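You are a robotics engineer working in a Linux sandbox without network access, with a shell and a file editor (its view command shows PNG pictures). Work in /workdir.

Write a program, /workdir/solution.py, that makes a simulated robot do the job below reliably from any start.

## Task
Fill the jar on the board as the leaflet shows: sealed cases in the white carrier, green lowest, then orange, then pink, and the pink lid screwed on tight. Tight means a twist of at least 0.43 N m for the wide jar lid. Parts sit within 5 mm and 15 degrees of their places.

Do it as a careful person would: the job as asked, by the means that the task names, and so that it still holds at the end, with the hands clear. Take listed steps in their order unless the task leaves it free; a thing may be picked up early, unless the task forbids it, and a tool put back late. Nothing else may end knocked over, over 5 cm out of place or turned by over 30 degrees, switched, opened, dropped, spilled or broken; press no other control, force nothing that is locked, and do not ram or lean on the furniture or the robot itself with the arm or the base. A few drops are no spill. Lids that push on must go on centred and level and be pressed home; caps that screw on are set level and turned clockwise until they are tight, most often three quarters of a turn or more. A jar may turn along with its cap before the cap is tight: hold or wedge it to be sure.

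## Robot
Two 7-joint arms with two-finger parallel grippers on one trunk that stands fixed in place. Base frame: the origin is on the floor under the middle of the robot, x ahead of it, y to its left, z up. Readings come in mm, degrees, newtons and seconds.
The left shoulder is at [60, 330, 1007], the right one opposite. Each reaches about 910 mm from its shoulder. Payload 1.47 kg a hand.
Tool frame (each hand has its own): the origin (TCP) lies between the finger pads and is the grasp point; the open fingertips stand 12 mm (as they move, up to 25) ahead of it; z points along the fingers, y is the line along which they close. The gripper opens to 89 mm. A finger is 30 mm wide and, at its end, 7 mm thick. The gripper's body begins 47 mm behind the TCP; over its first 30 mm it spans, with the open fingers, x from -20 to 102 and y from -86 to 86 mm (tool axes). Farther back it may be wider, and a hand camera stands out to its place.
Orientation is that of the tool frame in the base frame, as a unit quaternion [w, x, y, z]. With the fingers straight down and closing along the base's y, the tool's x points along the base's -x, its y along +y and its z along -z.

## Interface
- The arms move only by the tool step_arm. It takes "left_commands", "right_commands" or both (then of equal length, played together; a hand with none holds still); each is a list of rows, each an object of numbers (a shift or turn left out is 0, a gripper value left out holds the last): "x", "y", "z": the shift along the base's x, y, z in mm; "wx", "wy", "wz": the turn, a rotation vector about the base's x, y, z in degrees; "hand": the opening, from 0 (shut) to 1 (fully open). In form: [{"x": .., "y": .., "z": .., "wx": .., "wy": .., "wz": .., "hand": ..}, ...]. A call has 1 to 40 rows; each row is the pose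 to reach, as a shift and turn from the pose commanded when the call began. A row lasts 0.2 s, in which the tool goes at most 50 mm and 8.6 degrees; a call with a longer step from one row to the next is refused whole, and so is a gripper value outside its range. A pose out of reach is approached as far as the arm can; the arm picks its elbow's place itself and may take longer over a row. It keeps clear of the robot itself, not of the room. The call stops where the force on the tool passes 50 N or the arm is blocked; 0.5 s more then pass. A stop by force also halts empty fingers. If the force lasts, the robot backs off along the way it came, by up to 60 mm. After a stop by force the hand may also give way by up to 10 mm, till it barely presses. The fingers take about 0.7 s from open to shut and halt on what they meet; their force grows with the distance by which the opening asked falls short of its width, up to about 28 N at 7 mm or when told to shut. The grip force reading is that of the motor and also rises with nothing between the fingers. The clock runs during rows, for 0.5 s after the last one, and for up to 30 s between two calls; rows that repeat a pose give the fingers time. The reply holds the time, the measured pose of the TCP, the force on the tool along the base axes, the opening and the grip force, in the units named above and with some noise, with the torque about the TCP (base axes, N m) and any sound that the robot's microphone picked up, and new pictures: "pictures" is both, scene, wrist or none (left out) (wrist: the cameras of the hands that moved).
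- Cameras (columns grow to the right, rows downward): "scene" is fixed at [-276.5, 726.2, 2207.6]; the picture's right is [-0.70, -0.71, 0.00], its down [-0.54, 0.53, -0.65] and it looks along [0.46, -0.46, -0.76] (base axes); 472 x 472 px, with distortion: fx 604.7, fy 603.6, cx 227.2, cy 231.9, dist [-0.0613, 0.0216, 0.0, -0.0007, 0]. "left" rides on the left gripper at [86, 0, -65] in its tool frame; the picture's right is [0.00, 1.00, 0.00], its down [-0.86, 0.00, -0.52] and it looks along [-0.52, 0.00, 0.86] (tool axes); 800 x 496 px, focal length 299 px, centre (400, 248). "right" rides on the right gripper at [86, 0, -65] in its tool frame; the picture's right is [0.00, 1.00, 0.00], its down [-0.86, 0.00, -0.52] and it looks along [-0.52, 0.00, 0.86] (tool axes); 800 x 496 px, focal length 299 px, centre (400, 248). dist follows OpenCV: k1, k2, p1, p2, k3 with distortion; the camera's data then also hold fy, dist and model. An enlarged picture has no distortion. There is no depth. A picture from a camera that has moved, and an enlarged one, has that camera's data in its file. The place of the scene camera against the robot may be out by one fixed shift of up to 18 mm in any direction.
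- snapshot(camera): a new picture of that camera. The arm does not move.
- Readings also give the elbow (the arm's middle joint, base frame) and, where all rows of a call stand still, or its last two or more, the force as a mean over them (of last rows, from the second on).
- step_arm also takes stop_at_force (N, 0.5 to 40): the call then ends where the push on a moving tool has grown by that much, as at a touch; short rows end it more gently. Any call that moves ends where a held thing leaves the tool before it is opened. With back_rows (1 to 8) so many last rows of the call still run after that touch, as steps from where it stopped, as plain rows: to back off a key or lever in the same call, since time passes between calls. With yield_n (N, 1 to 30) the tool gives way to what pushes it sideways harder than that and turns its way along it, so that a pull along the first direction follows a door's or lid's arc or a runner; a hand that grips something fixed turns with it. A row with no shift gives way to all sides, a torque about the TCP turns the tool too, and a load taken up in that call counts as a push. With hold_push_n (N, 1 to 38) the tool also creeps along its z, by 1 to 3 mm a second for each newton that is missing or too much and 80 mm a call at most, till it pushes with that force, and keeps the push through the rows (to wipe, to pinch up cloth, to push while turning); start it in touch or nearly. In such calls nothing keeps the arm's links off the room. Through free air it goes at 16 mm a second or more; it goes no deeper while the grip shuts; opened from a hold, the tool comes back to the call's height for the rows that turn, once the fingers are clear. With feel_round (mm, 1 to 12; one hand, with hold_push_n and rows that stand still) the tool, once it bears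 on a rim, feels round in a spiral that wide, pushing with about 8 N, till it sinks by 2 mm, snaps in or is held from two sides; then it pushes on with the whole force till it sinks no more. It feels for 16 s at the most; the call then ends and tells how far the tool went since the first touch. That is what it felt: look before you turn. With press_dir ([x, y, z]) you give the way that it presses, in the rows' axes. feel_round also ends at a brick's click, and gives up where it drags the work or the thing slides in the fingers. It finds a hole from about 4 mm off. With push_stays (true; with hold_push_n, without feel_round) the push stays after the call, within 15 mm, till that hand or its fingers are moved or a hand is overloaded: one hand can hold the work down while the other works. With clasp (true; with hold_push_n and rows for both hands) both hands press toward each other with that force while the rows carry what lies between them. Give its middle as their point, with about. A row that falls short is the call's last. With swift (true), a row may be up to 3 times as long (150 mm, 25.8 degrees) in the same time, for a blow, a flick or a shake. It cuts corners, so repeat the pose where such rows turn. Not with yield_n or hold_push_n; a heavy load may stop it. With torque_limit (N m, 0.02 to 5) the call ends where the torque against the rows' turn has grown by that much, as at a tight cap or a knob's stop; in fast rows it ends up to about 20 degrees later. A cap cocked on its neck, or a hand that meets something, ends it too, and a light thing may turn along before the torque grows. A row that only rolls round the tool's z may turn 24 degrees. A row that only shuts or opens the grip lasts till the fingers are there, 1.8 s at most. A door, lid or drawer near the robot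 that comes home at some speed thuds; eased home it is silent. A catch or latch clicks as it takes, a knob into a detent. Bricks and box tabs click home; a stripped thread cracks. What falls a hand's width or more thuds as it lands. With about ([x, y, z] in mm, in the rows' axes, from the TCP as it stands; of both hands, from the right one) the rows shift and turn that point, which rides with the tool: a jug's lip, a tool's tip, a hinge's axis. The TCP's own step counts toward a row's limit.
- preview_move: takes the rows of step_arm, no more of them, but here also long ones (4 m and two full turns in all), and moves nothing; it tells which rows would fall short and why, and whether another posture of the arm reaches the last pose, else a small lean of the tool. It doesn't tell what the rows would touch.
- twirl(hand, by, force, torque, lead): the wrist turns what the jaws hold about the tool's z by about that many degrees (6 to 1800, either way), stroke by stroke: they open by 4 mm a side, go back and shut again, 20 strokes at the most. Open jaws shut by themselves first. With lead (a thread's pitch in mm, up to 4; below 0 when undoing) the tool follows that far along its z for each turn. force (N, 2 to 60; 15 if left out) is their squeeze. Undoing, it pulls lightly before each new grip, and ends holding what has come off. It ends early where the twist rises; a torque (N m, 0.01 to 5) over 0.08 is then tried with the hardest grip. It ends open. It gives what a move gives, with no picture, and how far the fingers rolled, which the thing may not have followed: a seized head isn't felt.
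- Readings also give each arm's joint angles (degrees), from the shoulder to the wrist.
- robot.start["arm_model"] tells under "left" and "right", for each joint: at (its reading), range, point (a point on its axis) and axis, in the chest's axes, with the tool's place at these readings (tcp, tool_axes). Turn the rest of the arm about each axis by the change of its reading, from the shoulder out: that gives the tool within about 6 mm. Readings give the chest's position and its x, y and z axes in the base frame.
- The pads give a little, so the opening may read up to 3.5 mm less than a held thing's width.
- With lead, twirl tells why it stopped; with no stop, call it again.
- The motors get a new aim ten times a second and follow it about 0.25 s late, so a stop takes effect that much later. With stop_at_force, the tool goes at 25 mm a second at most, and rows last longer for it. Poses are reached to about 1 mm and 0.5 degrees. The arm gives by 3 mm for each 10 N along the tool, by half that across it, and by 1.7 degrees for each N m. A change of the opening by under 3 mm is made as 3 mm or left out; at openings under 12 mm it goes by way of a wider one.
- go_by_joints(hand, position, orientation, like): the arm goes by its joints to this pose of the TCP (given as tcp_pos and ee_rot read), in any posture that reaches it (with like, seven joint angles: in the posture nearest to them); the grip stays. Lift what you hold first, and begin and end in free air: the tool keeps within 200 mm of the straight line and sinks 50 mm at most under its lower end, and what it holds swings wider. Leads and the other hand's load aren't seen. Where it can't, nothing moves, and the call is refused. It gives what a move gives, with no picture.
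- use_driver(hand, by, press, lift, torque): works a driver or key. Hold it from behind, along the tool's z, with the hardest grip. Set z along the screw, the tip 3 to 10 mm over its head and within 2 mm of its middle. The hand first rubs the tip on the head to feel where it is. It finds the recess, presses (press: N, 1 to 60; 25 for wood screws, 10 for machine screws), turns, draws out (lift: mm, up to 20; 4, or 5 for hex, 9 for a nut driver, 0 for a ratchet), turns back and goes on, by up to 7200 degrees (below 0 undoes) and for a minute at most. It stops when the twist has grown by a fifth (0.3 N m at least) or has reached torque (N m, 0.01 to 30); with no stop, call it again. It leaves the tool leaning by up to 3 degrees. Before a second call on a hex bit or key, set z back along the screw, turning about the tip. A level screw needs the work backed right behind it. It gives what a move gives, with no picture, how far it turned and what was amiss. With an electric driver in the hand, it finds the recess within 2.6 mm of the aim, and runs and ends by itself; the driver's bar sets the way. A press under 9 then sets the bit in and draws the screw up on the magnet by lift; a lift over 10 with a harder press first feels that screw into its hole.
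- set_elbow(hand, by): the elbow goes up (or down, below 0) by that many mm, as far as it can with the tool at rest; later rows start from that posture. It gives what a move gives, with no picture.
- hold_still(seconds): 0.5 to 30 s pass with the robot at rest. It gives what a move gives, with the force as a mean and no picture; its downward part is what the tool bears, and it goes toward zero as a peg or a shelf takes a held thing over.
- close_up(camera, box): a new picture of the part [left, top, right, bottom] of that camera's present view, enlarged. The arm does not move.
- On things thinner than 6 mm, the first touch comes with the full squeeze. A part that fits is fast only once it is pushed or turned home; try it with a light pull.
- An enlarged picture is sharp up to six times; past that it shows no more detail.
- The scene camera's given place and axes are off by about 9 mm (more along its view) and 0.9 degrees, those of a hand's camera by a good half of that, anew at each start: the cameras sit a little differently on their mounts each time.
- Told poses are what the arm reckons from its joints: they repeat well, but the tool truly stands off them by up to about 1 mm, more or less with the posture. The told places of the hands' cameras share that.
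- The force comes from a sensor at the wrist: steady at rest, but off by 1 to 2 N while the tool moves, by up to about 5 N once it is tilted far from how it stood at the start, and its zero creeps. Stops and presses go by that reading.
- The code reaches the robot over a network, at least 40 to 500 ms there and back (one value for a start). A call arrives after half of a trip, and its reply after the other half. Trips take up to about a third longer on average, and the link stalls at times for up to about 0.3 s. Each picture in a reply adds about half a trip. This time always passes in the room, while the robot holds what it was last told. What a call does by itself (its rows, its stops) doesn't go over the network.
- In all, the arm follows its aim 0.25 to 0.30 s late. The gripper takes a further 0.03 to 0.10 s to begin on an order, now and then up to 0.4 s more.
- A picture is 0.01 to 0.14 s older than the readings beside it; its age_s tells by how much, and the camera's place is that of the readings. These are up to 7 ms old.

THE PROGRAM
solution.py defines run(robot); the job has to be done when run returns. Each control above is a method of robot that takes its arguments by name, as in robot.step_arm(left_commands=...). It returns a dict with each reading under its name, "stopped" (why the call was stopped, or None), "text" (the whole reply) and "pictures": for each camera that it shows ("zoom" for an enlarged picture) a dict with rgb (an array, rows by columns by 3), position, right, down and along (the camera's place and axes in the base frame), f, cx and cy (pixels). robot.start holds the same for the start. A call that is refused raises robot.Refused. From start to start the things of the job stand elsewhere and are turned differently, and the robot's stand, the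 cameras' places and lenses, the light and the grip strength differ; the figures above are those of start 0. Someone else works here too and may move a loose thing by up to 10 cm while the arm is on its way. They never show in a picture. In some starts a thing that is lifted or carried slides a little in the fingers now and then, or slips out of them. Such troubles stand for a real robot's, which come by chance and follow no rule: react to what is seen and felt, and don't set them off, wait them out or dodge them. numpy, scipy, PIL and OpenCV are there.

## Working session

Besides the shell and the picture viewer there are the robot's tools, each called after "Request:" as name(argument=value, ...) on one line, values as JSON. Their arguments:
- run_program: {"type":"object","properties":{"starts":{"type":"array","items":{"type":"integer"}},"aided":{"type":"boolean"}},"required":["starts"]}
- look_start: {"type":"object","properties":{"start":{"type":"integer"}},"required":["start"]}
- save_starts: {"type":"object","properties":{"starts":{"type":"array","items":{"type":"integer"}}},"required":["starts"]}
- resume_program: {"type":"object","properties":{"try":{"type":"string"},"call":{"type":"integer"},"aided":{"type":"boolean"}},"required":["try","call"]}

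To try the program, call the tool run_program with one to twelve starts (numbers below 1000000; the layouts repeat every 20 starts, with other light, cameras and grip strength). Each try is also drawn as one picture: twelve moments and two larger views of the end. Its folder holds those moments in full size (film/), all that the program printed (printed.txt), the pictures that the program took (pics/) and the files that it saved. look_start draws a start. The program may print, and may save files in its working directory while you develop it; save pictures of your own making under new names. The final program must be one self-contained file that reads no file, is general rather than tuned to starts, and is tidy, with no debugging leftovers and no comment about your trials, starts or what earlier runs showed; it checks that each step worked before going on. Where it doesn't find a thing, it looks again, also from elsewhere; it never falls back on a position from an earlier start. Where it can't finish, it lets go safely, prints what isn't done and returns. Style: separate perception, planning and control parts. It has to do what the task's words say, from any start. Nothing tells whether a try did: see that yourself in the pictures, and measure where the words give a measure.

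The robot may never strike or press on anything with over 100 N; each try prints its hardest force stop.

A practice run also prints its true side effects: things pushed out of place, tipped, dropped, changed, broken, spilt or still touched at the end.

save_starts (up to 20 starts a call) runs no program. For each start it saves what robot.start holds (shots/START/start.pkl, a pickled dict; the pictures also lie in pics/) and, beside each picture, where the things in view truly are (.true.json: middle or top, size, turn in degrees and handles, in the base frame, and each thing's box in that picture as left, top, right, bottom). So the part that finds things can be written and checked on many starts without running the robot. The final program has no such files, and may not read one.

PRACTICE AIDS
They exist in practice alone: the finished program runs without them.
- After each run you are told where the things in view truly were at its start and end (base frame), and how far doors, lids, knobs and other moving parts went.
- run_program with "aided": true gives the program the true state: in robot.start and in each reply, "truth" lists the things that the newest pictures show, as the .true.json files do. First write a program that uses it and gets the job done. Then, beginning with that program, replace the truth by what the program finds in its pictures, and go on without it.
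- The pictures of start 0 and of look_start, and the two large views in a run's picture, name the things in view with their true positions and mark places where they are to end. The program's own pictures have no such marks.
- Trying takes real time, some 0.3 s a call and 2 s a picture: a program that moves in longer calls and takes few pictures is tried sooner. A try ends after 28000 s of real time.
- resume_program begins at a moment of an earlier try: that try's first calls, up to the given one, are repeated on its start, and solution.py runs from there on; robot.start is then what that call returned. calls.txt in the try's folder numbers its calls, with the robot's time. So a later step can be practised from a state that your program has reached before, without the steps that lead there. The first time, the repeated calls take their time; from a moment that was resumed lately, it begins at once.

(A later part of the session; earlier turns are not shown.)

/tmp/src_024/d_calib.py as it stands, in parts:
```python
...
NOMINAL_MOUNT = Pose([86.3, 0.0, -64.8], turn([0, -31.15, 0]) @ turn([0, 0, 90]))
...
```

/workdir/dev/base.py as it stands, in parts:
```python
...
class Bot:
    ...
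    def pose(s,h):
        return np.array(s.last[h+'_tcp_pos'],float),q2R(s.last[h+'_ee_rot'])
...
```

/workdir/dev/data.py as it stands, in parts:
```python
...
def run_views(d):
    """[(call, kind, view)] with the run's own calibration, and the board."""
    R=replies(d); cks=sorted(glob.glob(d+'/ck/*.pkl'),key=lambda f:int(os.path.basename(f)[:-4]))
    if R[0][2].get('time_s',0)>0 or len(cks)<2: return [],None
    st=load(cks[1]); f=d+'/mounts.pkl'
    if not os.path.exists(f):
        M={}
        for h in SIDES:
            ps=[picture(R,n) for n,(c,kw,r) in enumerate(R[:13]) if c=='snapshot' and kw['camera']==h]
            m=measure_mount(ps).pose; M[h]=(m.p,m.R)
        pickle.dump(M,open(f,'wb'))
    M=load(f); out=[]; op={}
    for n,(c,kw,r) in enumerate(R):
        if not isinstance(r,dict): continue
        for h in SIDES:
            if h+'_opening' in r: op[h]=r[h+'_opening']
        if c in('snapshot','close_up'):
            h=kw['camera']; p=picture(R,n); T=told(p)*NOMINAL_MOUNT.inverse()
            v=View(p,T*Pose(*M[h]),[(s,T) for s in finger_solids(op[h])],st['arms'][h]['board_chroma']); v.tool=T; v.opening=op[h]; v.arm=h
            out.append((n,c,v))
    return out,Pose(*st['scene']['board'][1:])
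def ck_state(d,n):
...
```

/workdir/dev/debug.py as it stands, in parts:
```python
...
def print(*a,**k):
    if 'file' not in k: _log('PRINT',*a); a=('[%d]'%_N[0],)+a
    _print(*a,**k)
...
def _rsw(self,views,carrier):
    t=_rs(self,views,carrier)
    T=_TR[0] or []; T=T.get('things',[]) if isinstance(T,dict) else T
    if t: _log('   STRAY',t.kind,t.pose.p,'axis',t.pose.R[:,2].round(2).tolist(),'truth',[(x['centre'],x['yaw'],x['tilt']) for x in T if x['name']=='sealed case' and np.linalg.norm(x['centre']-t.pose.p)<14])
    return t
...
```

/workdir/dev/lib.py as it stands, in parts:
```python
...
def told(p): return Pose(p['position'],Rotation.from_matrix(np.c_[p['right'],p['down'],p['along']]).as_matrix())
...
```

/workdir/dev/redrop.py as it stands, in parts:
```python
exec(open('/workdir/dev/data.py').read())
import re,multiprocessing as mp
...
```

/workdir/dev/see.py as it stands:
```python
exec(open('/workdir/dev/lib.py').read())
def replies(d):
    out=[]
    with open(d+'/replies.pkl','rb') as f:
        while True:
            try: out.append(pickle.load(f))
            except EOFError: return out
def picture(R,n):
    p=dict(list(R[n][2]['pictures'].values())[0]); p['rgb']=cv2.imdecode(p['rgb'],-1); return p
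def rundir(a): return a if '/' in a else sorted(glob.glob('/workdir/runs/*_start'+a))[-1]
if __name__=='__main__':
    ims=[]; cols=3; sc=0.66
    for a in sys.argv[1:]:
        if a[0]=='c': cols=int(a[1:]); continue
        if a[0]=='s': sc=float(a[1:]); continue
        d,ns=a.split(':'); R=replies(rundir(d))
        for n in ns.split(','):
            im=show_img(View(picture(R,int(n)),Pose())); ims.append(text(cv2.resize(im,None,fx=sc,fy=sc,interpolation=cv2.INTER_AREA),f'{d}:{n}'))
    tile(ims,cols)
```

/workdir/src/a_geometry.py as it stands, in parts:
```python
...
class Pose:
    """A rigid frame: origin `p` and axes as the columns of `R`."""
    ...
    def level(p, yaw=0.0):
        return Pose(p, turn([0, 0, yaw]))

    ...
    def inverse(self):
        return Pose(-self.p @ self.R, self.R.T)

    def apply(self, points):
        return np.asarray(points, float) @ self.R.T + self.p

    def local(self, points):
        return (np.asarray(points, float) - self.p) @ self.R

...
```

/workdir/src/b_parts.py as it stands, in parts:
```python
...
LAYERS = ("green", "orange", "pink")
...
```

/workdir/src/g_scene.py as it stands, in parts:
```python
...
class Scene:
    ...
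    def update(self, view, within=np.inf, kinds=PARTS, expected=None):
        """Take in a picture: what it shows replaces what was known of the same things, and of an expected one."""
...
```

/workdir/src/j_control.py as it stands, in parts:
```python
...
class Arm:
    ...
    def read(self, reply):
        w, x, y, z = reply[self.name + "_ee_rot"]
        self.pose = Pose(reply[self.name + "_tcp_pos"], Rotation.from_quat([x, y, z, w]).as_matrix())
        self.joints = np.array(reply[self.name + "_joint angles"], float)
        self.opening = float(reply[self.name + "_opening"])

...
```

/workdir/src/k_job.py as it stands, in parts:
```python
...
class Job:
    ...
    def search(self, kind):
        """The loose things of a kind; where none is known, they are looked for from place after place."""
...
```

```bash
cd /workdir; awk '{c=substr($0,2,4)+0} c>=144 && c<=226' runs/027_start626/log.txt | grep -v -E "drift|spot|go_b|fit_jar|find_carrier_in|carve" | cut -c1-215 | grep -E -v "^\[(15[5-9]|16[0-8])" | head -70
```

```text
[145 277.2] l step  [488.5   9.5 973.5] err [-0.4  0.1  0.2 -0.2  0.   0. ] open 34.1 F [-0.2, 0.0, -0.5] T [-0.02, -0.03, -0.01] j7 -157  
[146 277.2]    BAYS 3 g0: 1° -1.9 6.4 z0.0 t1 s0.62 l0.65 | g1: -1° 0.5 -1.2 z-0.0 t1 s0.66 l0.66 | g2: 8° -0.5 -2.5 z0.2 t1 s0.63 l0.66
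[146 277.2]    CARRIER [-1.1 -0.1  0.1] yaw -0.3 tilt 0.0 
[154 291.0]    fit ['carrier'] sup 0.53 [488.9   9.6 765.9] yaw -179.7 tilt 0.0 moved [-0.9  0.   1.3 -0.  -0.  -0. ]
[154 291.0]    find_stray sup 0.44 [ 28.1 -30.3  14.2] yaw 75.6 tilt 106.5
[154 291.0]    STRAY orange [460.6  39.8 780.1] axis [-0.96, 0.05, -0.28] truth [([465.0, 39.0, 786.0], 92.0, 30)]
[154 291.0] ===== lift_carrier
[154 291.0]    plan lifting 0.4s ('left', 'carrier', '[488.9   9.6 765.9] yaw -179.7 tilt 0.0', 'grip', 'w 16 slant 0 tip [ 0.  0. 72.]', 'bay', None, 'goal', '[356.2   7.9 760.5] yaw 180.0 tilt 0.0')
[169 324.5] l step  [356.3   8.  973. ] err [ 0.1  0.1 -0.5 -0.1 -0.2 -0.2] open 34.1 F [0.0, 0.5, -0.3] T [-0.07, 0.02, -0.02] j7 -148  
[169 324.5] ===== take_off_stray
[170 324.5]    fit ['carrier'] sup 0.38 [355.7   8.8 769. ] yaw -179.7 tilt 0.2 moved [-0.1  0.2  0.1 -0.  -0.  -0. ]
[170 324.5]    BAYS 3 g0: -0° -2.0 6.5 z-0.3 t1 s0.70 l0.66 | g1: -3° 0.5 -1.3 z0.0 t1 s0.69 l0.66 | g2: 12° -1.0 -3.2 z0.1 t1 s0.67 l0.67
[178 337.7]    fit ['carrier'] sup 0.43 [354.9   9.2 768.1] yaw -180.0 tilt 0.2 moved [-0.8  0.4 -0.9 -0.  -0.  -0.2]
[178 337.7]    find_stray sup 0.51 [ 24.2 -28.1  10.5] yaw 1.0 tilt 71.6
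[178 337.7]    STRAY orange [330.6  37.3 778.6] axis [0.94, 0.08, 0.32] truth [([334.0, 38.0, 784.0], 94.0, 2)]
[178 337.7]    plan unpacking 7.2s ('right', 'orange', '[330.6  37.3 778.6] yaw -178.8 tilt 71.5', 'grip', 'w 18 slant 30 tip [ 5.  -8.2  0. ]', 'bay', None, 'goal', '[346.  107.8 777.9] yaw 90.0 tilt 90.0')
[181 356.6] r step  [328.2  45.5 929.4] err [-0.3 -0.1  0.3 -0.2 -0.  -0. ] open 22.8 F [0.6, -0.8, 0.2] T [0.14, 0.1, 0.0] j7 -36  
[182 356.6]    fit ['carrier'] sup 0.39 [354.3   8.9 768.3] yaw 179.7 tilt 0.2 moved [-0.6 -0.3  0.2  0.  -0.  -0.4]
[183 359.0] r step  [301.4  86.2 873.9] err [ 0.6  8.6 17.1  0.9 -1.5  0. ] open 24.5 F [-2.0, 1.2, 27.3] T [-0.12, -0.46, 0.01] j7 -3  
[184 360.2] r step  [301.8  87.2 872.3] err [ 1.   9.6 15.5  0.8 -2.2  0.3] open 35.3 F [0.3, -0.7, -0.2] T [0.07, 0.1, -0.02] j7 -2 stopped in row 1 (right hand): the force on the tool passed its limit  stops so fa
[184 360.2] PRINT Trouble: the right arm was stopped short of its goal.
[184 360.2] ===== recover
[185 362.6] r step  [290.7  98.3 925.7] err [-0.4  0.2  0.2  0.2  0.7  0.3] open 25.2 F [0.2, -0.5, 0.1] T [0.09, 0.05, 0.0] j7 -29  stops so far: 1, the hardest at 54 N
[187 368.6] r step  [489.    9.5 973.7] err [0.3 0.1 0.2 0.  0.2 0.2] open 34.3 F [0.2, -0.7, 0.2] T [0.12, 0.04, 0.0] j7 157  stops so far: 1, the hardest at 54 N
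[188 368.6] ===== take_off_stray
[190 377.6]    fit ['carrier'] sup 0.52 [352.5   6.1 767.8] yaw 176.7 tilt 0.2 moved [-1.7 -2.7 -0.4 -0.   0.  -3. ]
[190 377.6]    BAYS 3 g0: 1° -2.4 6.4 z-0.1 t1 s0.56 l0.41 | g1: -1° 0.5 -0.1 z-0.1 t1 s0.66 l0.63 | g2: 16° -0.3 -3.1 z0.0 t0 s0.64 l0.61
[198 391.0]    fit ['carrier'] sup 0.49 [352.8   7.  766.4] yaw 176.6 tilt 0.2 moved [ 0.2  0.9 -1.4  0.   0.  -0. ]
[198 391.0]    find_stray sup 0.39 [ 20.5 -29.3  17. ] yaw 97.8 tilt 33.6
[198 391.0]    STRAY orange [334.   37.5 783.5] axis [0.51, 0.22, 0.83] truth [([334.0, 38.0, 784.0], 91.0, 5)]
[198 391.0]    plan unpacking 4.0s ('left', 'orange', '[334.   37.5 783.5] yaw -85.6 tilt 33.5', 'grip', 'w 35 slant 11 tip [-0.  -9.7 -3.2]', 'bay', None, 'goal', '[325.9  88.9 778.4] yaw -60.0 tilt 90.0')
[201 410.0] l step  [323.5  37.  926.3] err [-0.6  0.4  0.2  0.2  0.   0.2] open 38.9 F [0.0, 0.3, -0.3] T [-0.06, -0.01, -0.01] j7 -125  stops so far: 1, the hardest at 54 N
[202 410.0]    fit ['carrier'] sup 0.46 [353.    6.9 766. ] yaw 177.2 tilt 0.2 moved [ 0.2 -0.2 -0.5 -0.   0.   0.6]
[203 412.0] l step  [324.2  51.9 868.2] err [-0.5  0.1 -0.1  0.1 -0.1 -0. ] open 38.9 F [0.1, 0.5, 0.0] T [-0.08, 0.01, -0.01] j7 -138  stops so far: 1, the hardest at 54 N
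[204 413.5] l step touch [324.6  50.3 860.1] err [ 0.4  9.6 50.8  0.2 -0.1 -0. ] open 38.9 F [-0.1, 0.8, 0.0] T [-0.13, -0.03, -0.01] j7 -139 stopped in row 4 (left hand): the force on the tool changed by as much st
[204 413.5] PRINT Trouble: the fingers met something on their way to the orange case on the carrier.
[204 413.5] ===== recover
[205 415.1] l step  [325.4  56.3 926.5] err [ 0.6  0.5  0.4 -0.3 -0.1  0.2] open 38.9 F [-0.1, 0.7, 0.3] T [-0.12, -0.02, 0.0] j7 -127  stops so far: 1, the hardest at 54 N
[207 418.1] l step  [487.3   8.4 974.1] err [ 0.  -0.1  0.1  0.   0.3  0.1] open 34.1 F [0.0, 0.5, -0.1] T [-0.1, -0.01, -0.01] j7 -158  stops so far: 1, the hardest at 54 N
[208 418.1] ===== take_off_stray
[210 427.0]    fit ['carrier'] sup 0.60 [354.1   4.2 765.7] yaw 176.8 tilt 0.2 moved [ 1.1 -2.6 -0.3 -0.  -0.  -0.5]
[210 427.0]    BAYS 3 g0: -0° -2.1 6.4 z0.0 t1 s0.67 l0.70 | g1: -1° -0.0 -0.1 z0.0 t1 s0.73 l0.20 | g2: 16° 0.2 -3.1 z0.3 t0 s0.66 l0.63
[218 445.1]    fit ['carrier'] sup 0.54 [353.8   4.2 765.9] yaw 176.7 tilt 0.2 moved [-0.3 -0.   0.2 -0.  -0.  -0.1]
[218 445.1]    find_stray sup 0.42 [ 24.4 -29.4  12.1] yaw 14.6 tilt 109.0
[218 445.1]    STRAY orange [331.1  34.9 778. ] axis [-0.94, -0.11, -0.33] truth [([335.0, 36.0, 784.0], 91.0, 5)]
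[218 445.1]    plan unpacking 4.2s ('left', 'orange', '[331.1  34.9 778. ] yaw -168.9 tilt 109.1', 'grip', 'w 18 slant 31 tip [-3.2 -8.6  0. ]', 'bay', None, 'goal', '[345.   88.9 778.7] yaw 120.0 tilt 90.0')
[220 459.7] l step  [329.5  43.3 928.1] err [ 0.2 -0.3 -0.4 -0.1  0.1  0.1] open 22.8 F [-0.2, 0.3, -0.1] T [-0.06, -0.04, -0.02] j7 -40  stops so far: 1, the hardest at 54 N
[221 459.7]    fit ['carrier'] sup 0.63 [353.8   4.7 765.6] yaw 176.7 tilt 0.2 moved [ 0.1  0.5 -0.3  0.   0.   0. ]
[222 462.3] l step  [305.4  69.  872.7] err [ 5.4 -7.1 19.5 -1.9 -2.6 -0.4] open 24.7 F [-1.3, -1.0, 28.1] T [-0.36, -0.6, -0.07] j7 -42  stops so far: 1, the hardest at 54 N
[222 462.3] PRINT Trouble: the left arm was stopped short of its goal.
[222 462.3] ===== recover
[223 464.8] l step  [288.5  88.4 906.4] err [ -5.5   7.2 -20.    2.2   2.5   0.4] open 22.8 F [0.3, 0.6, -0.3] T [-0.11, 0.05, -0.01] j7 -42  stops so far: 1, the hardest at 54 N
[223 464.8] PRINT Trouble: the left arm was stopped short of its goal.
[223 464.8] ===== recover
[224 466.1] l step  [289.3  87.6 937. ] err [-0.5  0.4  0.7 -0.1 -0.1  0. ] open 22.8 F [0.1, 0.6, -0.1] T [-0.1, 0.02, -0.02] j7 -42  stops so far: 1, the hardest at 54 N
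[226 470.6] l step  [486.8   9.3 974.1] err [ 0.1  0.2 -0.2  0.2 -0.1 -0.2] open 34.1 F [0.3, 0.6, -0.2] T [-0.1, 0.04, -0.01] j7 -158  stops so far: 1, the hardest at 54 N
```

```bash
cd /workdir; awk '{c=substr($0,2,4)+0} c>=200 && c<=211 || c>=259 && c<=269' runs/027_start631/log.txt | grep -v -E "drift|spot|fit_jar|find_carrier_in|carve" | cut -c1-250 | head -40
```

```text
[200 382.6] r go_b  [682.  -43.  973.4] err [ 0.6 -0.5 -0.2 -0.1  0.1 -0.1] open 38.8 F [-0.6, -0.2, 0.4] T [0.02, -0.08, 0.0] j7 159  
[201 383.7] r step  [682.  -43.  973.3] err [ 0.6 -0.5 -0.3 -0.1  0.1 -0.1] open 33.8 F [-0.6, 0.1, 0.5] T [-0.02, -0.09, -0.01] j7 159  
[202 383.7]    BAYS 6 o0: -2° -1.2 5.1 z0.4 t0 s0.76 l0.73 | o1: -9° 0.0 -1.8 z0.2 t1 s0.83 l0.66 | o2: 4° 2.1 -0.7 z0.2 t1 s0.77 l0.74
[202 383.7]    CARRIER [-0.1 -1.  -0.2] yaw 0.1 tilt 0.0 
[202 383.7] ===== lift_carrier
[202 383.7]    plan lifting 0.3s ('right', 'carrier', '[687.6 -38.6 764.8] yaw 179.9 tilt 0.0', 'grip', 'w 16 slant 0 tip [ 0.  0. 72.]', 'bay', None, 'goal', '[554.9 -39.1 761. ] yaw 120.0 tilt 0.0')
[203 383.7]    fit ['carrier'] sup 0.70 [687.6 -38.7 764.7] yaw 179.8 tilt 0.0 moved [-0.  -0.  -0.1  0.  -0.  -0.1]
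[204 389.9] r step  [687.7 -38.6 891.6] err [ 0.1  0.1 -0.1 -0.   0.1 -0.1] open 33.8 F [-0.4, -0.4, 0.4] T [0.06, -0.06, 0.01] j7 159  
[205 390.9] r step  [687.2 -38.7 880.3] err [-0.4 -0.   0.6 -0.   0.1 -0.1] open 33.8 F [-0.7, -0.1, 0.4] T [0.02, -0.09, 0.0] j7 159  
[206 392.3] r step touch [687.1 -38.7 862. ] err [-0.5 -0.   0.3 -0.1  0.2 -0.1] open 33.8 F [-0.6, -0.2, 0.5] T [0.02, -0.08, 0.0] j7 159  
[207 393.4] r step  [687.1 -38.8 861.9] err [-0.5 -0.1  0.2 -0.1  0.2 -0.1] open 15.6 F [-0.6, -0.4, 0.5] T [0.05, -0.07, 0.01] j7 159  
[208 398.0] r step touch [687.8 -38.9 958.8] err [ 0.2 -0.2 -0.9 -0.1  0.2 -0.1] open 15.6 F [-0.3, -0.1, -0.6] T [0.0, -0.03, 0.0] j7 160  
[209 399.0] r step  [686.4 -39.1 968.8] err [ -1.2  -0.4 -20.9   0.   -0.1  -0.1] open 15.6 F [-0.4, 0.4, -0.1] T [-0.06, -0.06, 0.01] j7 160  
[209 399.0] PRINT Trouble: the right arm was stopped short of its goal.
[209 399.0] ===== recover
[210 403.5] r go_b  [555.1 -39.6 974.7] err [ 0.2 -0.5  0.8  0.  -0.  -0.2] open 15.6 F [-0.5, 0.1, -0.4] T [-0.03, -0.06, 0.0] j7 -14  
[211 404.9] r step  [554.8 -39.3 888.3] err [-0.1 -0.2  0.4  0.  -0.  -0.2] open 15.6 F [-0.3, -0.1, -0.6] T [-0.01, -0.03, 0.0] j7 -14  
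[259 502.1]    fit ['carrier'] sup 0.60 [688.5 -39.8 766.3] yaw -179.8 tilt 0.0 moved [-0.5 -0.5  0.9  0.   0.  -0.1]
[259 502.1]    find_stray sup 0.63 [26.9 34.6 25.5] yaw 8.2 tilt 89.3
[259 502.1]    STRAY pink [661.8 -74.5 791.8] axis [0.55, 0.83, 0.01] truth [([661.0, -74.0, 791.0], -34.0, 90)]
[259 502.1] ===== lift_carrier
[259 502.1]    plan lifting 0.4s ('right', 'carrier', '[688.5 -39.8 766.3] yaw -179.8 tilt 0.0', 'grip', 'w 16 slant 0 tip [ 0.  0. 72.]', 'bay', None, 'goal', '[555.  -39.3 760.9] yaw 60.0 tilt 0.0')
[260 510.4] r go_b  [682.3 -43.2 973.4] err [-0.1 -0.6 -0.3  0.   0.1  0.1] open 33.8 F [-0.8, 0.1, 0.2] T [-0.03, -0.09, -0.01] j7 159  
[261 510.4]    fit ['carrier'] sup 0.68 [689.  -39.3 766.1] yaw -179.9 tilt 0.0 moved [ 0.5  0.4 -0.2 -0.  -0.  -0.1]
[262 512.0] r step  [689.  -39.1 892.5] err [ 0.   0.2 -0.5 -0.   0.1  0.1] open 33.8 F [-0.5, -0.2, 0.1] T [0.03, -0.07, 0.01] j7 159  
[263 513.0] r step  [688.4 -39.4 881.3] err [-0.6 -0.1  0.3 -0.   0.1  0.1] open 33.8 F [-0.7, 0.0, -0.1] T [0.0, -0.11, 0.01] j7 159  
[264 514.5] r step touch [688.7 -39.5 862.6] err [-0.3 -0.2 -0.4 -0.1  0.2  0.1] open 33.8 F [-0.5, -0.1, 0.1] T [0.0, -0.07, 0.01] j7 159  
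[265 515.5] r step  [688.8 -39.5 862.8] err [-0.2 -0.2 -0.2 -0.   0.1  0.1] open 15.6 F [-0.5, -0.2, 0.2] T [0.03, -0.08, 0.01] j7 159  
[266 520.6] r step touch [688.5 -39.3 960.1] err [-0.5  0.  -0.9 -0.   0.1 -0.1] open 15.6 F [-0.5, -0.1, -0.8] T [0.0, -0.07, 0.01] j7 159  
[267 521.5] r step  [687.8 -39.1 967.9] err [ -1.2   0.2 -23.1   0.1  -0.3   0.1] open 15.6 F [-1.0, -0.1, -0.5] T [0.01, -0.16, 0.0] j7 159  
[267 521.5] PRINT Trouble: the right arm was stopped short of its goal.
[267 521.5] ===== recover
[268 522.4] r step  [686.5 -40.6 974.7] err [ -1.1  -1.4 -23.2   0.   -0.1  -0. ] open 15.6 F [-0.6, 0.3, -0.5] T [-0.05, -0.09, 0.0] j7 159  
[268 522.4] PRINT Trouble: the right arm was stopped short of its goal.
[268 522.4] ===== recover
[269 526.9] r go_b  [555.3 -39.6 973.4] err [ 0.3 -0.3 -0.5  0.1  0.  -0.1] open 15.6 F [-0.6, 0.0, -0.7] T [-0.02, -0.07, 0.01] j7 -14  
```

```bash
cd /workdir; awk '{c=substr($0,2,4)+0} c>=155 && c<=169' runs/027_start626/log.txt | grep -v -E "drift|spot|go_b|fit_jar|find_carrier_in|carve" | cut -c1-175; python3 dev/see.py 626:146,165,170,174 628:79,101 c3 s0.66
```

```text
[156 303.3]    fit ['carrier'] sup 0.64 [489.3   9.8 765.8] yaw -179.6 tilt 0.0 moved [ 0.4  0.2 -0.1 -0.   0.   0.1]
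[157 305.1] l step  [489.2   9.3 893. ] err [-0.1 -0.5  0.3 -0.1  0.2 -0.2] open 34.1 F [-0.3, 0.4, -0.1] T [-0.09, -0.06, 0.0] j7 -157  
[158 306.1] l step  [489.4  10.2 881. ] err [ 0.1  0.4  0.3 -0.1  0.2 -0.2] open 34.1 F [-0.5, 0.0, -0.2] T [-0.02, -0.1, -0.01] j7 -157  
[159 307.7] l step touch [489.2  10.1 862.5] err [-0.1  0.3 -0.2 -0.1  0.2 -0.2] open 34.1 F [-0.2, 0.3, 0.0] T [-0.06, -0.03, -0.01] j7 -157  
[160 308.9] l step  [489.2  10.1 862.6] err [-0.1  0.3 -0.1 -0.1  0.2 -0.2] open 15.6 F [-0.2, 0.3, 0.1] T [-0.04, -0.03, -0.01] j7 -157  
[161 313.6] l step touch [488.9  10.  961. ] err [-0.4  0.2  0.3 -0.1  0.2 -0.2] open 15.6 F [-0.4, 0.3, -1.6] T [-0.07, -0.06, -0.02] j7 -157  
[162 314.8] l step  [489.1  10.1 991. ] err [-0.2  0.3  0.3 -0.1  0.2 -0.2] open 15.6 F [0.1, -0.1, -1.4] T [-0.01, 0.01, -0.01] j7 -158  
[164 318.0] l step  [355.9   8.2 887. ] err [-0.3  0.3 -0.5  0.   0.  -0.2] open 15.6 F [-0.4, 0.1, -0.6] T [-0.03, -0.06, 0.0] j7 -148  
[165 318.0]    find_held sup 0.42 [-1.8  0.4 97.6] yaw 176.8 tilt 178.8
[166 320.5] l step touch [356.    7.5 866.2] err [-0.4 -0.4  0.1  0.1 -0.2  0.3] open 15.6 F [0.1, 0.3, -0.7] T [-0.08, -0.02, 0.0] j7 -148  
[167 321.6] l step touch [355.9   8.3 866.5] err [-0.5  0.4  9.9  0.1 -0.1  0.3] open 15.6 F [0.0, 0.3, -0.7] T [-0.07, -0.01, -0.01] j7 -148 stopped in row 2 (left hand): the
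[168 322.8] l step  [356.    8.2 866.5] err [ 0.1 -0.1  0.   0.   0.   0. ] open 34.1 F [0.0, 0.5, -0.2] T [-0.08, -0.01, -0.01] j7 -148  
[169 324.5] l step  [356.3   8.  973. ] err [ 0.1  0.1 -0.5 -0.1 -0.2 -0.2] open 34.1 F [0.0, 0.5, -0.3] T [-0.07, 0.02, -0.02] j7 -148  
[169 324.5] ===== take_off_strayTraceback (most recent call last):
  File "/workdir/dev/see.py", line 18, in <module>
    im=show_img(View(picture(R,int(n)),Pose())); ims.append(text(cv2.resize(im,None,fx=sc,fy=sc,interpolation=cv2.INTER_AREA),f'{d}:{n}'))
                     ~~~~~~~^^^^^^^^^^
  File "/workdir/dev/see.py", line 9, in picture
    p=dict(list(R[n][2]['pictures'].values())[0]); p['rgb']=cv2.imdecode(p['rgb'],-1); return p
           ~~~~~~~~~~~~~~~~~~~~~~~~~~~~~~~~~~^^^
IndexError: list index out of range
```

View /tmp/a.png

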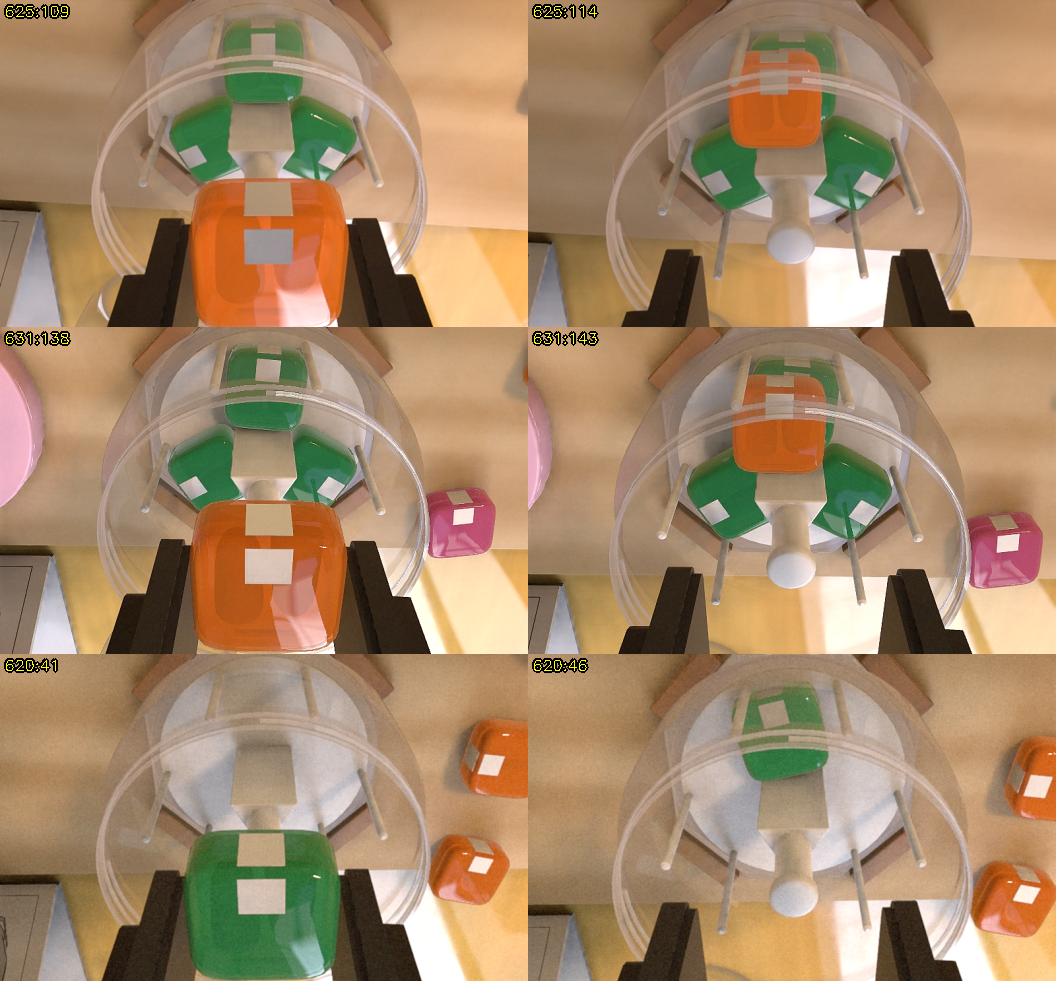

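```bash
cd /workdir; grep -E "view" runs/027_start628/log.txt | awk '{c=substr($0,2,4)+0} c>=76 && c<=135' | cut -c2-4 | tr '\n' ' '; echo; awk '{c=substr($0,2,4)+0} c>=76 && c<=126' runs/027_start628/log.txt | grep -E "PRINT|====|STRAY|BAYS|carve|find_stray|touch|held" | cut -c1-175;  python3 dev/see.py 626:146,165,170,174 628:80,99 c3 s0.66
```

```text
 79  81  83  85  87  89  98 104 106 108 110 112 114 116 122 128 134 
[ 76 159.2] PRINT Trouble: INJECTED drop 2 green case [ -1.2 -16.4   0. ].
[ 76 159.2] ===== recover
[ 79 165.5]    BAYS 2 g0: -6° -1.1 -3.3 z0.3 t1 s0.70 l0.66 | g1: -2° 0.4 0.7 z0.1 t0 s0.73 l0.65
[ 87 186.7]    carve green 4 free 85272 odd 38504
[ 87 186.7]    find_stray sup 0.17 [15.5 26.  32.6] yaw -25.0 tilt 77.0
[ 87 186.7]    STRAY green [422.9 -15.1 798.2] axis [0.93, 0.3, 0.23] truth []
[ 87 186.7] ===== lift_carrier
[ 92 199.6] r step touch [438.6  11.2 862.3] err [ 0.2  0.1 -0.1  0.1 -0.1  0.1] open 33.9 F [0.2, 0.2, -0.2] T [-0.03, 0.02, 0.01] j7 162  
[ 94 206.3] r step touch [438.9  11.4 961.1] err [ 0.5  0.3  0.7  0.1 -0.1  0.1] open 15.6 F [-0.1, 0.1, -0.7] T [-0.02, -0.04, 0.0] j7 162  
[ 98 215.2]    find_held sup 0.69 [ 0.6  0.2 96.4] yaw -79.5 tilt 179.8
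[ 99 218.2] r step touch [305.9   9.6 864.9] err [-0.   0.2 -0.   0.2 -0.2  0.1] open 15.6 F [0.2, -0.1, -0.5] T [0.01, 0.02, 0.01] j7 -66  
[100 219.9] r step touch [306.6  10.4 858.2] err [ 0.7  1.   2.8  0.2 -0.2  0.1] open 15.6 F [0.4, 0.3, 0.1] T [-0.04, 0.04, 0.02] j7 -66 stopped in row 2 (right hand): the fo
[102 223.4] ===== take_off_stray
[104 229.3]    BAYS 2 g0: -0° -1.8 -5.5 z0.0 t1 s0.19 l-0.62 | g1: -11° 0.1 2.5 z-0.3 t1 s0.68 l0.65
[112 249.2]    carve green 4 free 79768 odd 36176
[112 249.2]    find_stray sup 0.25 [24.4 26.3 16.2] yaw 32.5 tilt 67.9
[112 249.2] ===== place_carrier
[118 264.8] r step touch [306.6  11.8 858.4] err [-0.4  0.4 -0.1 -0.1 -0.1  0. ] open 33.9 F [0.2, 0.3, 0.0] T [-0.04, 0.01, 0.01] j7 159  
[122 270.2]    find_held sup 0.59 [ 0.4  0.3 97.3] yaw -76.7 tilt 179.5
[124 277.9] r step touch [439.2  12.  866.7] err [ 0.7  0.8  6.5 -0.1 -0.1 -0. ] open 15.6 F [0.1, -0.1, -0.9] T [0.01, 0.01, 0.01] j7 147 stopped in row 21 (right hand): the 
[124 277.9] PRINT Trouble: the carrier did not go down into the jar.
[124 277.9] ===== recoverTraceback (most recent call last):
  File "/workdir/dev/see.py", line 18, in <module>
    im=show_img(View(picture(R,int(n)),Pose())); ims.append(text(cv2.resize(im,None,fx=sc,fy=sc,interpolation=cv2.INTER_AREA),f'{d}:{n}'))
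                     ~~~~~~~^^^^^^^^^^
  File "/workdir/dev/see.py", line 9, in picture
    p=dict(list(R[n][2]['pictures'].values())[0]); p['rgb']=cv2.imdecode(p['rgb'],-1); return p
           ~~~~~~~~~~~~~~~~~~~~~~~~~~~~~~~~~~^^^
IndexError: list index out of range
```

```bash
cd /workdir; python3 dev/see.py 626:146,165,170,174 628:79,98,104,108,122 c3 s0.66
```

```text
(no output)
```

View /tmp/a.png

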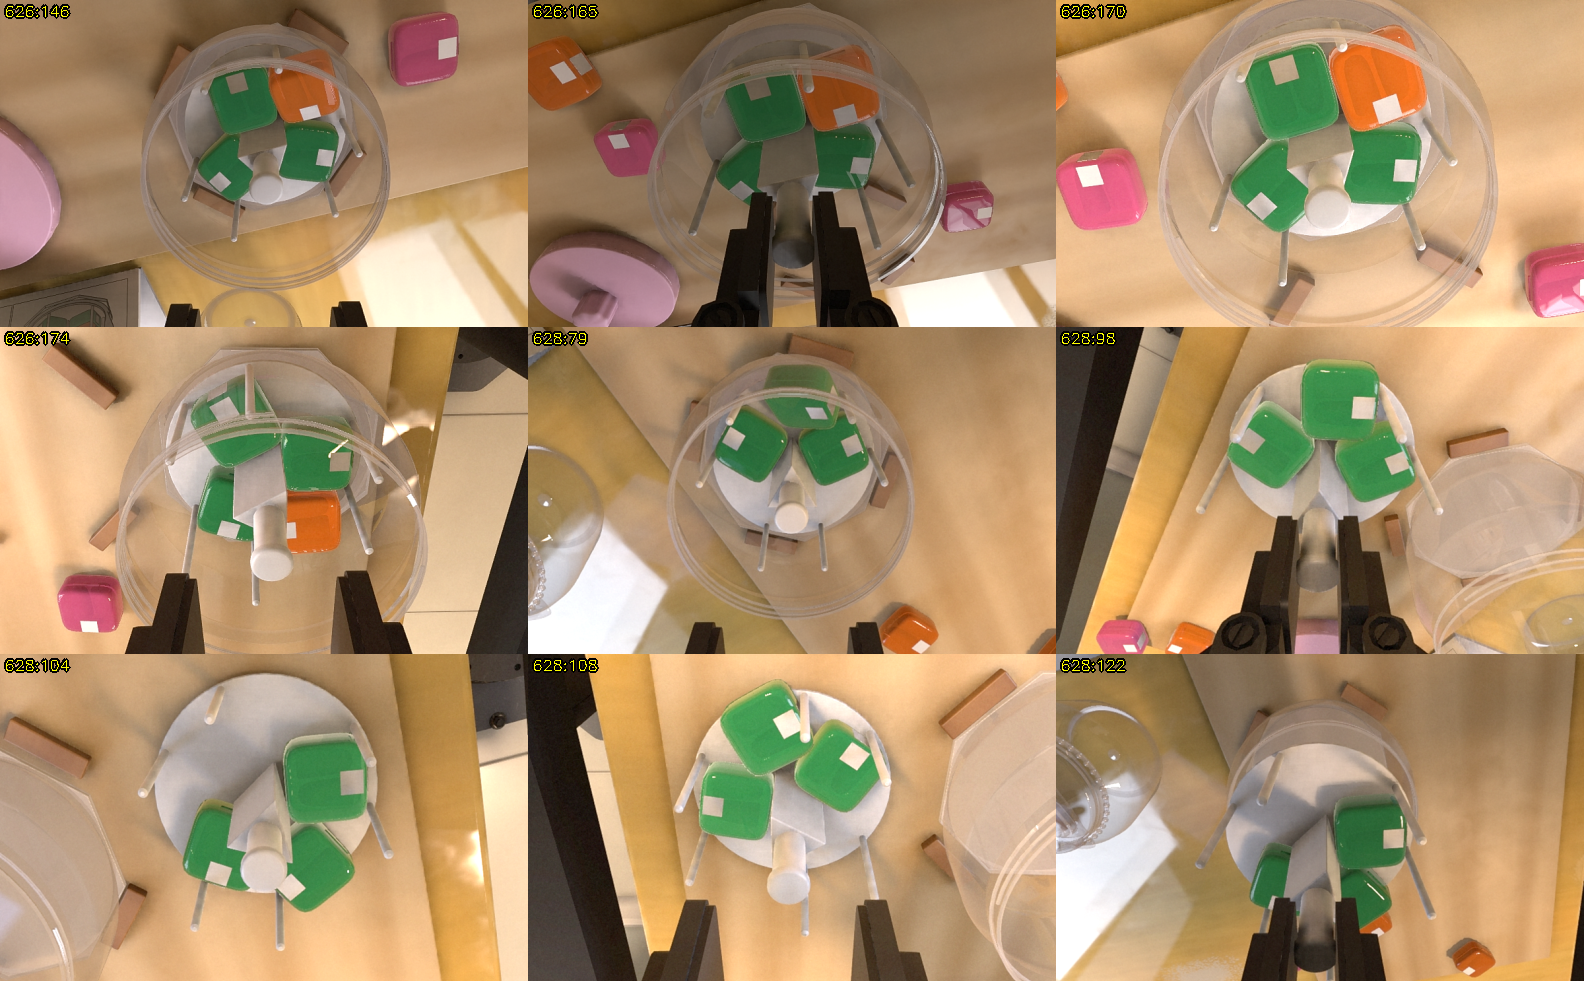

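```bash
cd /workdir; awk '{c=substr($0,2,4)+0} c>=76 && c<=245' runs/027_start623/log.txt | grep -E "PRINT|====|STRAY|BAYS|carve|plan (unp|case)" | cut -c1-185; python3 dev/see.py 623:80,146,163 c3 s0.66
```

```text
[ 77 136.3] PRINT Trouble: INJECTED drop 2 green case [32.2 31.3  0. ].
[ 77 136.3] ===== recover
[ 80 143.4]    BAYS 2 g0: 0° -1.7 -0.7 z0.1 t0 s0.67 l0.55 | g1: 4° 0.2 -0.4 z0.1 t0 s0.65 l0.62 | g2: -2° 1.6 -0.6 z0.1 t0 s0.15 l-0.19
[ 88 156.3]    carve green 4 free 54128 odd 17504
[ 88 156.3]    STRAY green [500.4  60.1 788.5] axis [0.89, 0.02, 0.46] truth []
[ 88 156.3] ===== lift_carrier
[103 192.3] ===== take_off_stray
[105 196.0]    BAYS 2 g0: -1° -2.4 -0.7 z-0.1 t0 s0.64 l0.65 | g1: 3° 1.9 -0.8 z-0.0 t1 s0.69 l0.65 | g2: 11° 0.3 1.2 z0.1 t0 s0.17 l-0.33
[113 213.1]    carve green 4 free 74048 odd 32552
[113 213.1] ===== place_carrier
[129 247.2]    BAYS 3 g0: 5° 1.1 0.2 z-0.2 t1 s0.62 l-0.07 | g1: 22° -0.5 0.9 z0.0 t0 s0.15 l-0.15 | g2: 1° -1.4 0.0 z0.1 t0 s0.68 l0.63
[129 247.2] ===== pack_case
[129 247.2]    plan case_move 0.1s ('left', 'orange', '[383.1 -13.2 769.5] yaw -134.5 tilt 0.0', 'grip', 0, 'bay', 0, 'goal', '[457.3  61.5 794.9] yaw 179.8 tilt 0.0')
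[133 253.5]    plan case_move 0.1s ('left', 'orange', '[382.9 -13.3 769.8] yaw -136.2 tilt 0.0', 'grip', 0, 'bay', 0, 'goal', '[457.3  61.5 794.9] yaw 179.8 tilt 0.0')
[146 272.0]    BAYS 4 o0: -3° -0.4 -0.8 z0.1 t0 s0.71 l0.45 | g1: -10° -2.3 -2.4 z-0.2 t0 s0.22 l-0.30 | g2: 1° -1.4 0.2 z0.1 t0 s0.66 l0.36
[146 272.0] ===== pack_case
[146 272.0]    plan case_move 0.1s ('left', 'orange', '[420.  -87.2 769.8] yaw 92.2 tilt 0.0', 'grip', 0, 'bay', 1, 'goal', '[498.3  38.1 794.8] yaw -60.5 tilt 0.0')
[150 281.4]    plan case_move 0.1s ('left', 'orange', '[420.2 -86.7 769.8] yaw 92.8 tilt 0.0', 'grip', 0, 'bay', 1, 'goal', '[498.3  38.1 794.8] yaw -60.5 tilt 0.0')
[163 302.0]    BAYS 4 o0: -1° -1.0 -0.6 z-0.2 t1 s0.72 l0.75 | o1: -1° -2.7 -4.3 z0.0 t1 s0.26 l-0.32 | g2: 1° -1.4 -0.5 z0.0 t0 s0.65 l0.65
[163 302.0] PRINT Trouble: the orange case is not seen in its bay.
[163 302.0] ===== recover
[166 308.1]    BAYS 4 o0: -3° -0.5 -1.0 z-0.1 t1 s0.77 l0.66 | o1: 0° -0.8 6.6 z0.1 t1 s0.18 l0.20 | g2: 1° -1.5 0.0 z0.1 t0 s0.69 l0.63
[174 321.0]    carve orange 4 free 66592 odd 39744
[174 321.0]    STRAY orange [498.5  41.7 807.2] axis [-0.95, 0.01, -0.32] truth [([502.0, 40.0, 810.0], 29.0, 30)]
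[174 321.0] ===== lift_carrier
[189 351.8] ===== take_off_stray
[191 356.4]    BAYS 4 o0: -1° -1.3 -0.1 z-0.3 t0 s0.83 l0.75 | o1: -3° -3.4 4.2 z0.1 t0 s0.34 l-0.19 | g2: 1° -1.6 -0.7 z-0.0 t1 s0.66 l0.67
[199 373.6]    carve orange 4 free 69480 odd 45912
[199 373.6]    STRAY orange [339.4  81.  808.1] axis [0.77, 0.6, 0.21] truth [([337.0, 80.0, 806.0], -150.0, 30)]
[199 373.6]    plan unpacking 2.0s ('right', 'orange', '[339.4  81.  808.1] yaw 52.6 tilt 78.1', 'grip', 'w 18 slant 37 tip [-11.3  -3.7   0. ]', 'bay', None, 'goal', '[344.9 -39.6 777.
[207 401.1] PRINT Trouble: the fingers did not close on the orange case.
[207 401.1] ===== recover
[211 410.1] ===== take_off_stray
[213 413.3]    BAYS 3 o0: -1° -0.4 -0.8 z-0.3 t1 s0.79 l0.75 | g2: 2° 0.5 1.7 z0.1 t1 s0.77 l0.64
[221 430.0]    carve green 4 free 52424 odd 30328
[221 430.0]    STRAY green [364.2  87.3 782.5] axis [0.22, -0.73, 0.64] truth [([363.0, 87.0, 783.0], -163.0, 48)]
[221 430.0]    plan unpacking 6.5s ('right', 'green', '[364.2  87.3 782.5] yaw 17.2 tilt 50.1', 'grip', 'w 35 slant 30 tip [-0.  -4.4 -0.8]', 'bay', None, 'goal', '[346.1 140.6 777.6] y
[236 461.5] ===== take_off_stray
[239 467.3] PRINT Trouble: the carrier is not seen where it was.
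[239 467.3] ===== recover
[241 469.1] ===== take_off_stray
```

```bash
cd /workdir; for s in 620 621 625 631; do echo == $s; grep -E "PRINT|====|BAYS|plan (unp)" runs/027_start$s/log.txt | grep -A5 -E "== set_right" | cut -c1-190 | head -8; done
```

```text
== 620
[ 97 164.2] ===== set_right
[ 99 171.3]    BAYS 3 g0: 12° 0.8 2.5 z-0.2 t1 s0.61 l0.56 | g1: -2° 0.2 -2.1 z-0.3 t0 s0.76 l0.64 | g2: -3° -1.0 -2.5 z-0.1 t1 s0.68 l0.20
[ 99 171.3] ===== place_carrier
[114 196.3]    BAYS 3 g0: 11° 0.3 1.7 z0.4 t1 s0.66 l0.43 | g1: -3° 0.2 -2.3 z0.2 t1 s0.66 l0.66 | g2: -4° -0.4 -3.2 z0.3 t1 s0.71 l0.62
[114 196.3] ===== pack_case
[131 226.8]    BAYS 4 o0: -5° 0.4 1.8 z0.3 t1 s0.78 l0.03 | g1: -3° 0.0 -2.5 z0.3 t0 s0.74 l0.66 | g2: -4° -0.5 -2.9 z0.4 t1 s0.73 l0.46
--
[389 766.2] ===== set_right
== 621
[191 341.6] ===== set_right
[193 348.6]    BAYS 4 o0: 1° -1.0 -0.3 z-0.2 t1 s0.79 l0.40 | g1: -5° -0.9 -4.1 z0.2 t0 s0.62 l0.68 | g2: -8° 1.6 -1.2 z-0.1 t1 s0.67 l0.56
[193 348.6]    plan unpacking 3.5s None
[204 369.4]    BAYS 4 o0: -0° -0.9 -0.3 z-0.2 t0 s0.80 l0.40 | g1: -1° -1.2 -0.8 z0.2 t1 s0.62 l0.69 | g2: -8° 1.6 -1.2 z-0.1 t1 s0.67 l0.56
[204 369.4] ===== place_carrier
[213 383.9] PRINT Trouble: the carrier has shifted in the fingers.
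== 625
[167 283.4] ===== set_right
[169 289.1]    BAYS 6 o0: -0° -2.1 6.1 z0.1 t0 s0.81 l0.75 | o1: -2° 0.6 0.9 z-0.4 t0 s0.79 l0.75 | o2: 4° 1.2 -0.0 z0.2 t1 s0.82 l0.75
[169 289.1]    plan unpacking 1.9s ('left', 'orange', '[300.4  86.9 792.2] yaw 89.8 tilt 0.6', 'grip', 'w 35 slant 1 tip [ 0.   0.  -4.4]', 'bay', None, 'goal', '[296.5 -38.9 769.7] yaw 0.0 
[188 319.7]    BAYS 5 g0: 0° 0.2 -0.9 z0.0 t1 s0.70 l0.67 | o1: -2° 0.6 0.9 z-0.3 t1 s0.78 l0.75 | o2: 4° 1.1 -0.1 z0.2 t1 s0.81 l0.75
[188 319.7] ===== place_carrier
[203 355.6]    BAYS 5 o0: -4° 0.7 -1.4 z0.2 t2 s0.76 l0.68 | o1: 5° 2.1 -1.5 z0.3 t1 s0.72 l0.75 | g2: -1° -0.8 -3.2 z0.3 t1 s0.72 l0.62
== 631
[218 415.8] ===== set_right
[220 419.1]    BAYS 6 o0: -4° -1.5 2.2 z-0.3 t1 s0.81 l0.74 | o1: -9° -0.7 -2.6 z0.2 t1 s0.75 l0.75 | o2: 2° 2.8 -0.6 z-0.1 t1 s0.89 l0.80
[220 419.1] ===== place_carrier
[235 448.9]    BAYS 6 o0: -11° -0.3 -3.4 z-0.1 t2 s0.77 l0.75 | o1: 4° 2.4 -0.7 z0.0 t3 s0.83 l0.63 | o2: -5° -1.6 2.1 z0.0 t1 s0.82 l0.60
[235 448.9] ===== pack_case
[248 474.7] PRINT Trouble: INJECTED drop 6 pink case [ -0.5 -47.1   0. ].
--
[445 952.2] ===== set_right
```

```bash
cd /workdir; cat > dev/strays.py <<'E'
exec(open('/workdir/dev/data.py').read())
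import re
def stray_sets():
    out=[]
    for d,first in [('/workdir/runs/026_start602',165)]+[(x,0) for x in sorted(glob.glob('/workdir/runs/027*'))]:
        L=open(d+'/log.txt').read().split('\n'); last=None; R=None
        for i,l in enumerate(L):
            m=re.match(r'\[ *(\d+) .*carve (\w+) (\d) free \d+ odd (\d+)',l)
            if not m or int(m[4])<4500: continue
            n=int(m[1]); 
            if n>330: break
            pos=np.array(re.search(r'\[([^\]]*)\] yaw',L[i+1][12:])[1].split(),float)
            views=[int(x[1:4]) for x in L[:i] if ' view ' in x][-int(m[3]):]
            step=[x for x in L[:i] if '=====' in x][-1]
            key=(step.split()[-1],m[2],round(int(m[4])/6000))
            if key==last: continue
            last=key
            cfit=[x for x in L[:i] if "fit ['carrier']" in x][-1]; mm=re.search(r'sup [\d.]+ \[([^\]]*)\] yaw (-?[\d.]+)',cfit)
            out.append(dict(d=d,first=first,n=n,colour=m[2],views=views,injar='recover' in step,car=(np.array(mm[1].split(),float),float(mm[2])),step=int(step[1:4])))
    return out
if __name__=='__main__':
    S=[]
    for s in stray_sets():
        R=replies(s['d']); first=s['first']; n=s['n']
        cks=sorted(int(os.path.basename(f)[:-4]) for f in glob.glob(s['d']+'/ck/*.pkl'))
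        sc,arms,st=ck_state(s['d'],min(c for c in cks if c>=n)); V=[]
        if min(c for c in cks if c>=n)>n: 
            sc0,_,_=ck_state(s['d'],s['step']); sc.loose=sc0.loose
        for k in s['views']:
            c,kw,r=R[k-first]; h=kw['camera']; p=dict(list(r['pictures'].values())[0]); T=told(picture(R,k-first))*NOMINAL_MOUNT.inverse()
            op=next(x[2][h+'_opening'] for x in R[k-first::-1] if isinstance(x[2],dict) and h+'_opening' in x[2]); cam=T*arms[h]['mount']
            V.append((p,(cam.p,cam.R),(T.p,T.R),op,arms[h]['board_chroma']))
        T=r['truth']; T=T.get('things',T) if isinstance(T,dict) else T
        car=Pose.level(*s['car']); near=[(np.array(x['centre'],float),x['yaw'],x['tilt']) for x in T if x['name']=='sealed case' and np.linalg.norm((x['centre']-car.p)[:2])<62]
        odd=[t for t in near if all(np.linalg.norm(t[0]-car.apply(p.p))>7 for p in sc.packed.values())]
        s.update(V=V,packed={k:(p.p,p.R) for k,p in sc.packed.items()},truth=odd,loose=[(t.kind,t.pose.p,t.pose.R) for t in sc.loose if t.kind in LAYERS]); S.append(s)
        print(s['d'][-3:],n,s['colour'],'jar' if s['injar'] else 'out',len(sc.packed),[(car.local(t[0]).round().tolist(),t[2]) for t in odd])
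    pickle.dump(S,open('/workdir/dev/strays.pkl','wb'))
E
python3 dev/strays.py
```

```text
602 175 orange jar 5 [([-37.0, -1.0, 29.0], 107)]
602 200 orange out 5 [([-36.0, 1.0, 20.0], 90)]
620 206 pink jar 7 [([-35.0, 8.0, 21.0], 90)]
620 231 pink out 7 [([-33.0, 9.0, 20.0], 90)]
621 138 orange jar 4 [([-36.0, 8.0, 21.0], 90)]
621 163 orange out 4 [([-35.0, 10.0, 20.0], 90)]
622 164 orange jar 5 [([-42.0, 7.0, 23.0], 90)]
622 189 orange out 5 [([-37.0, 6.0, 20.0], 90)]
623 88 green jar 2 [([-27.0, -13.0, 22.0], 48)]
623 113 green out 2 [([-25.0, -15.0, 22.0], 48)]
623 174 orange jar 4 [([-1.0, 30.0, 21.0], 48), ([-18.0, 22.0, 44.0], 30)]
623 199 orange out 4 [([1.0, 29.0, 21.0], 48), ([-16.0, 20.0, 44.0], 30)]
623 221 green out 3 [([6.0, 31.0, 22.0], 48), ([-28.0, 13.0, 21.0], 90)]
623 282 green jar 3 [([-1.0, 37.0, 21.0], 90), ([-35.0, 10.0, 21.0], 90)]
623 307 green out 3 [([-2.0, 37.0, 20.0], 90), ([-35.0, 7.0, 20.0], 90)]
624 71 green jar 1 [([-21.0, -17.0, 21.0], 53)]
624 96 green out 1 [([-23.0, -18.0, 21.0], 49)]
625 278 pink jar 8 [([19.0, -35.0, 20.0], 90)]
625 302 pink out 8 [([19.0, -34.0, 20.0], 90)]
626 154 orange jar 3 [([24.0, -30.0, 20.0], 30)]
626 178 orange out 3 [([21.0, -29.0, 16.0], 2)]
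626 237 orange out 3 [([21.0, -30.0, 18.0], 5)]
627 195 pink jar 8 [([22.0, -26.0, 20.0], 90)]
627 219 pink out 8 [([23.0, -26.0, 20.0], 90)]
627 303 pink out 8 [([23.0, -26.0, 20.0], 90)]
627 315 pink out 8 [([23.0, -26.0, 20.0], 90)]
628 87 green jar 2 [([26.0, 33.0, 24.0], 49)]
628 112 green out 2 [([25.0, 27.0, 12.0], 0), ([25.0, -11.0, 12.0], 0)]
629 87 green jar 2 [([14.0, 35.0, 20.0], 90)]
629 112 green out 2 [([13.0, 32.0, 20.0], 90)]
629 164 green jar 1 [([-13.0, -22.0, 12.0], 0)]
630 53 green jar 0 [([26.0, 8.0, 21.0], 132)]
630 78 green out 0 [([27.0, 9.0, 21.0], 132)]
631 259 pink jar 6 [([28.0, 34.0, 25.0], 90)]
631 287 pink out 6 [([20.0, 34.0, 20.0], 90)]
```

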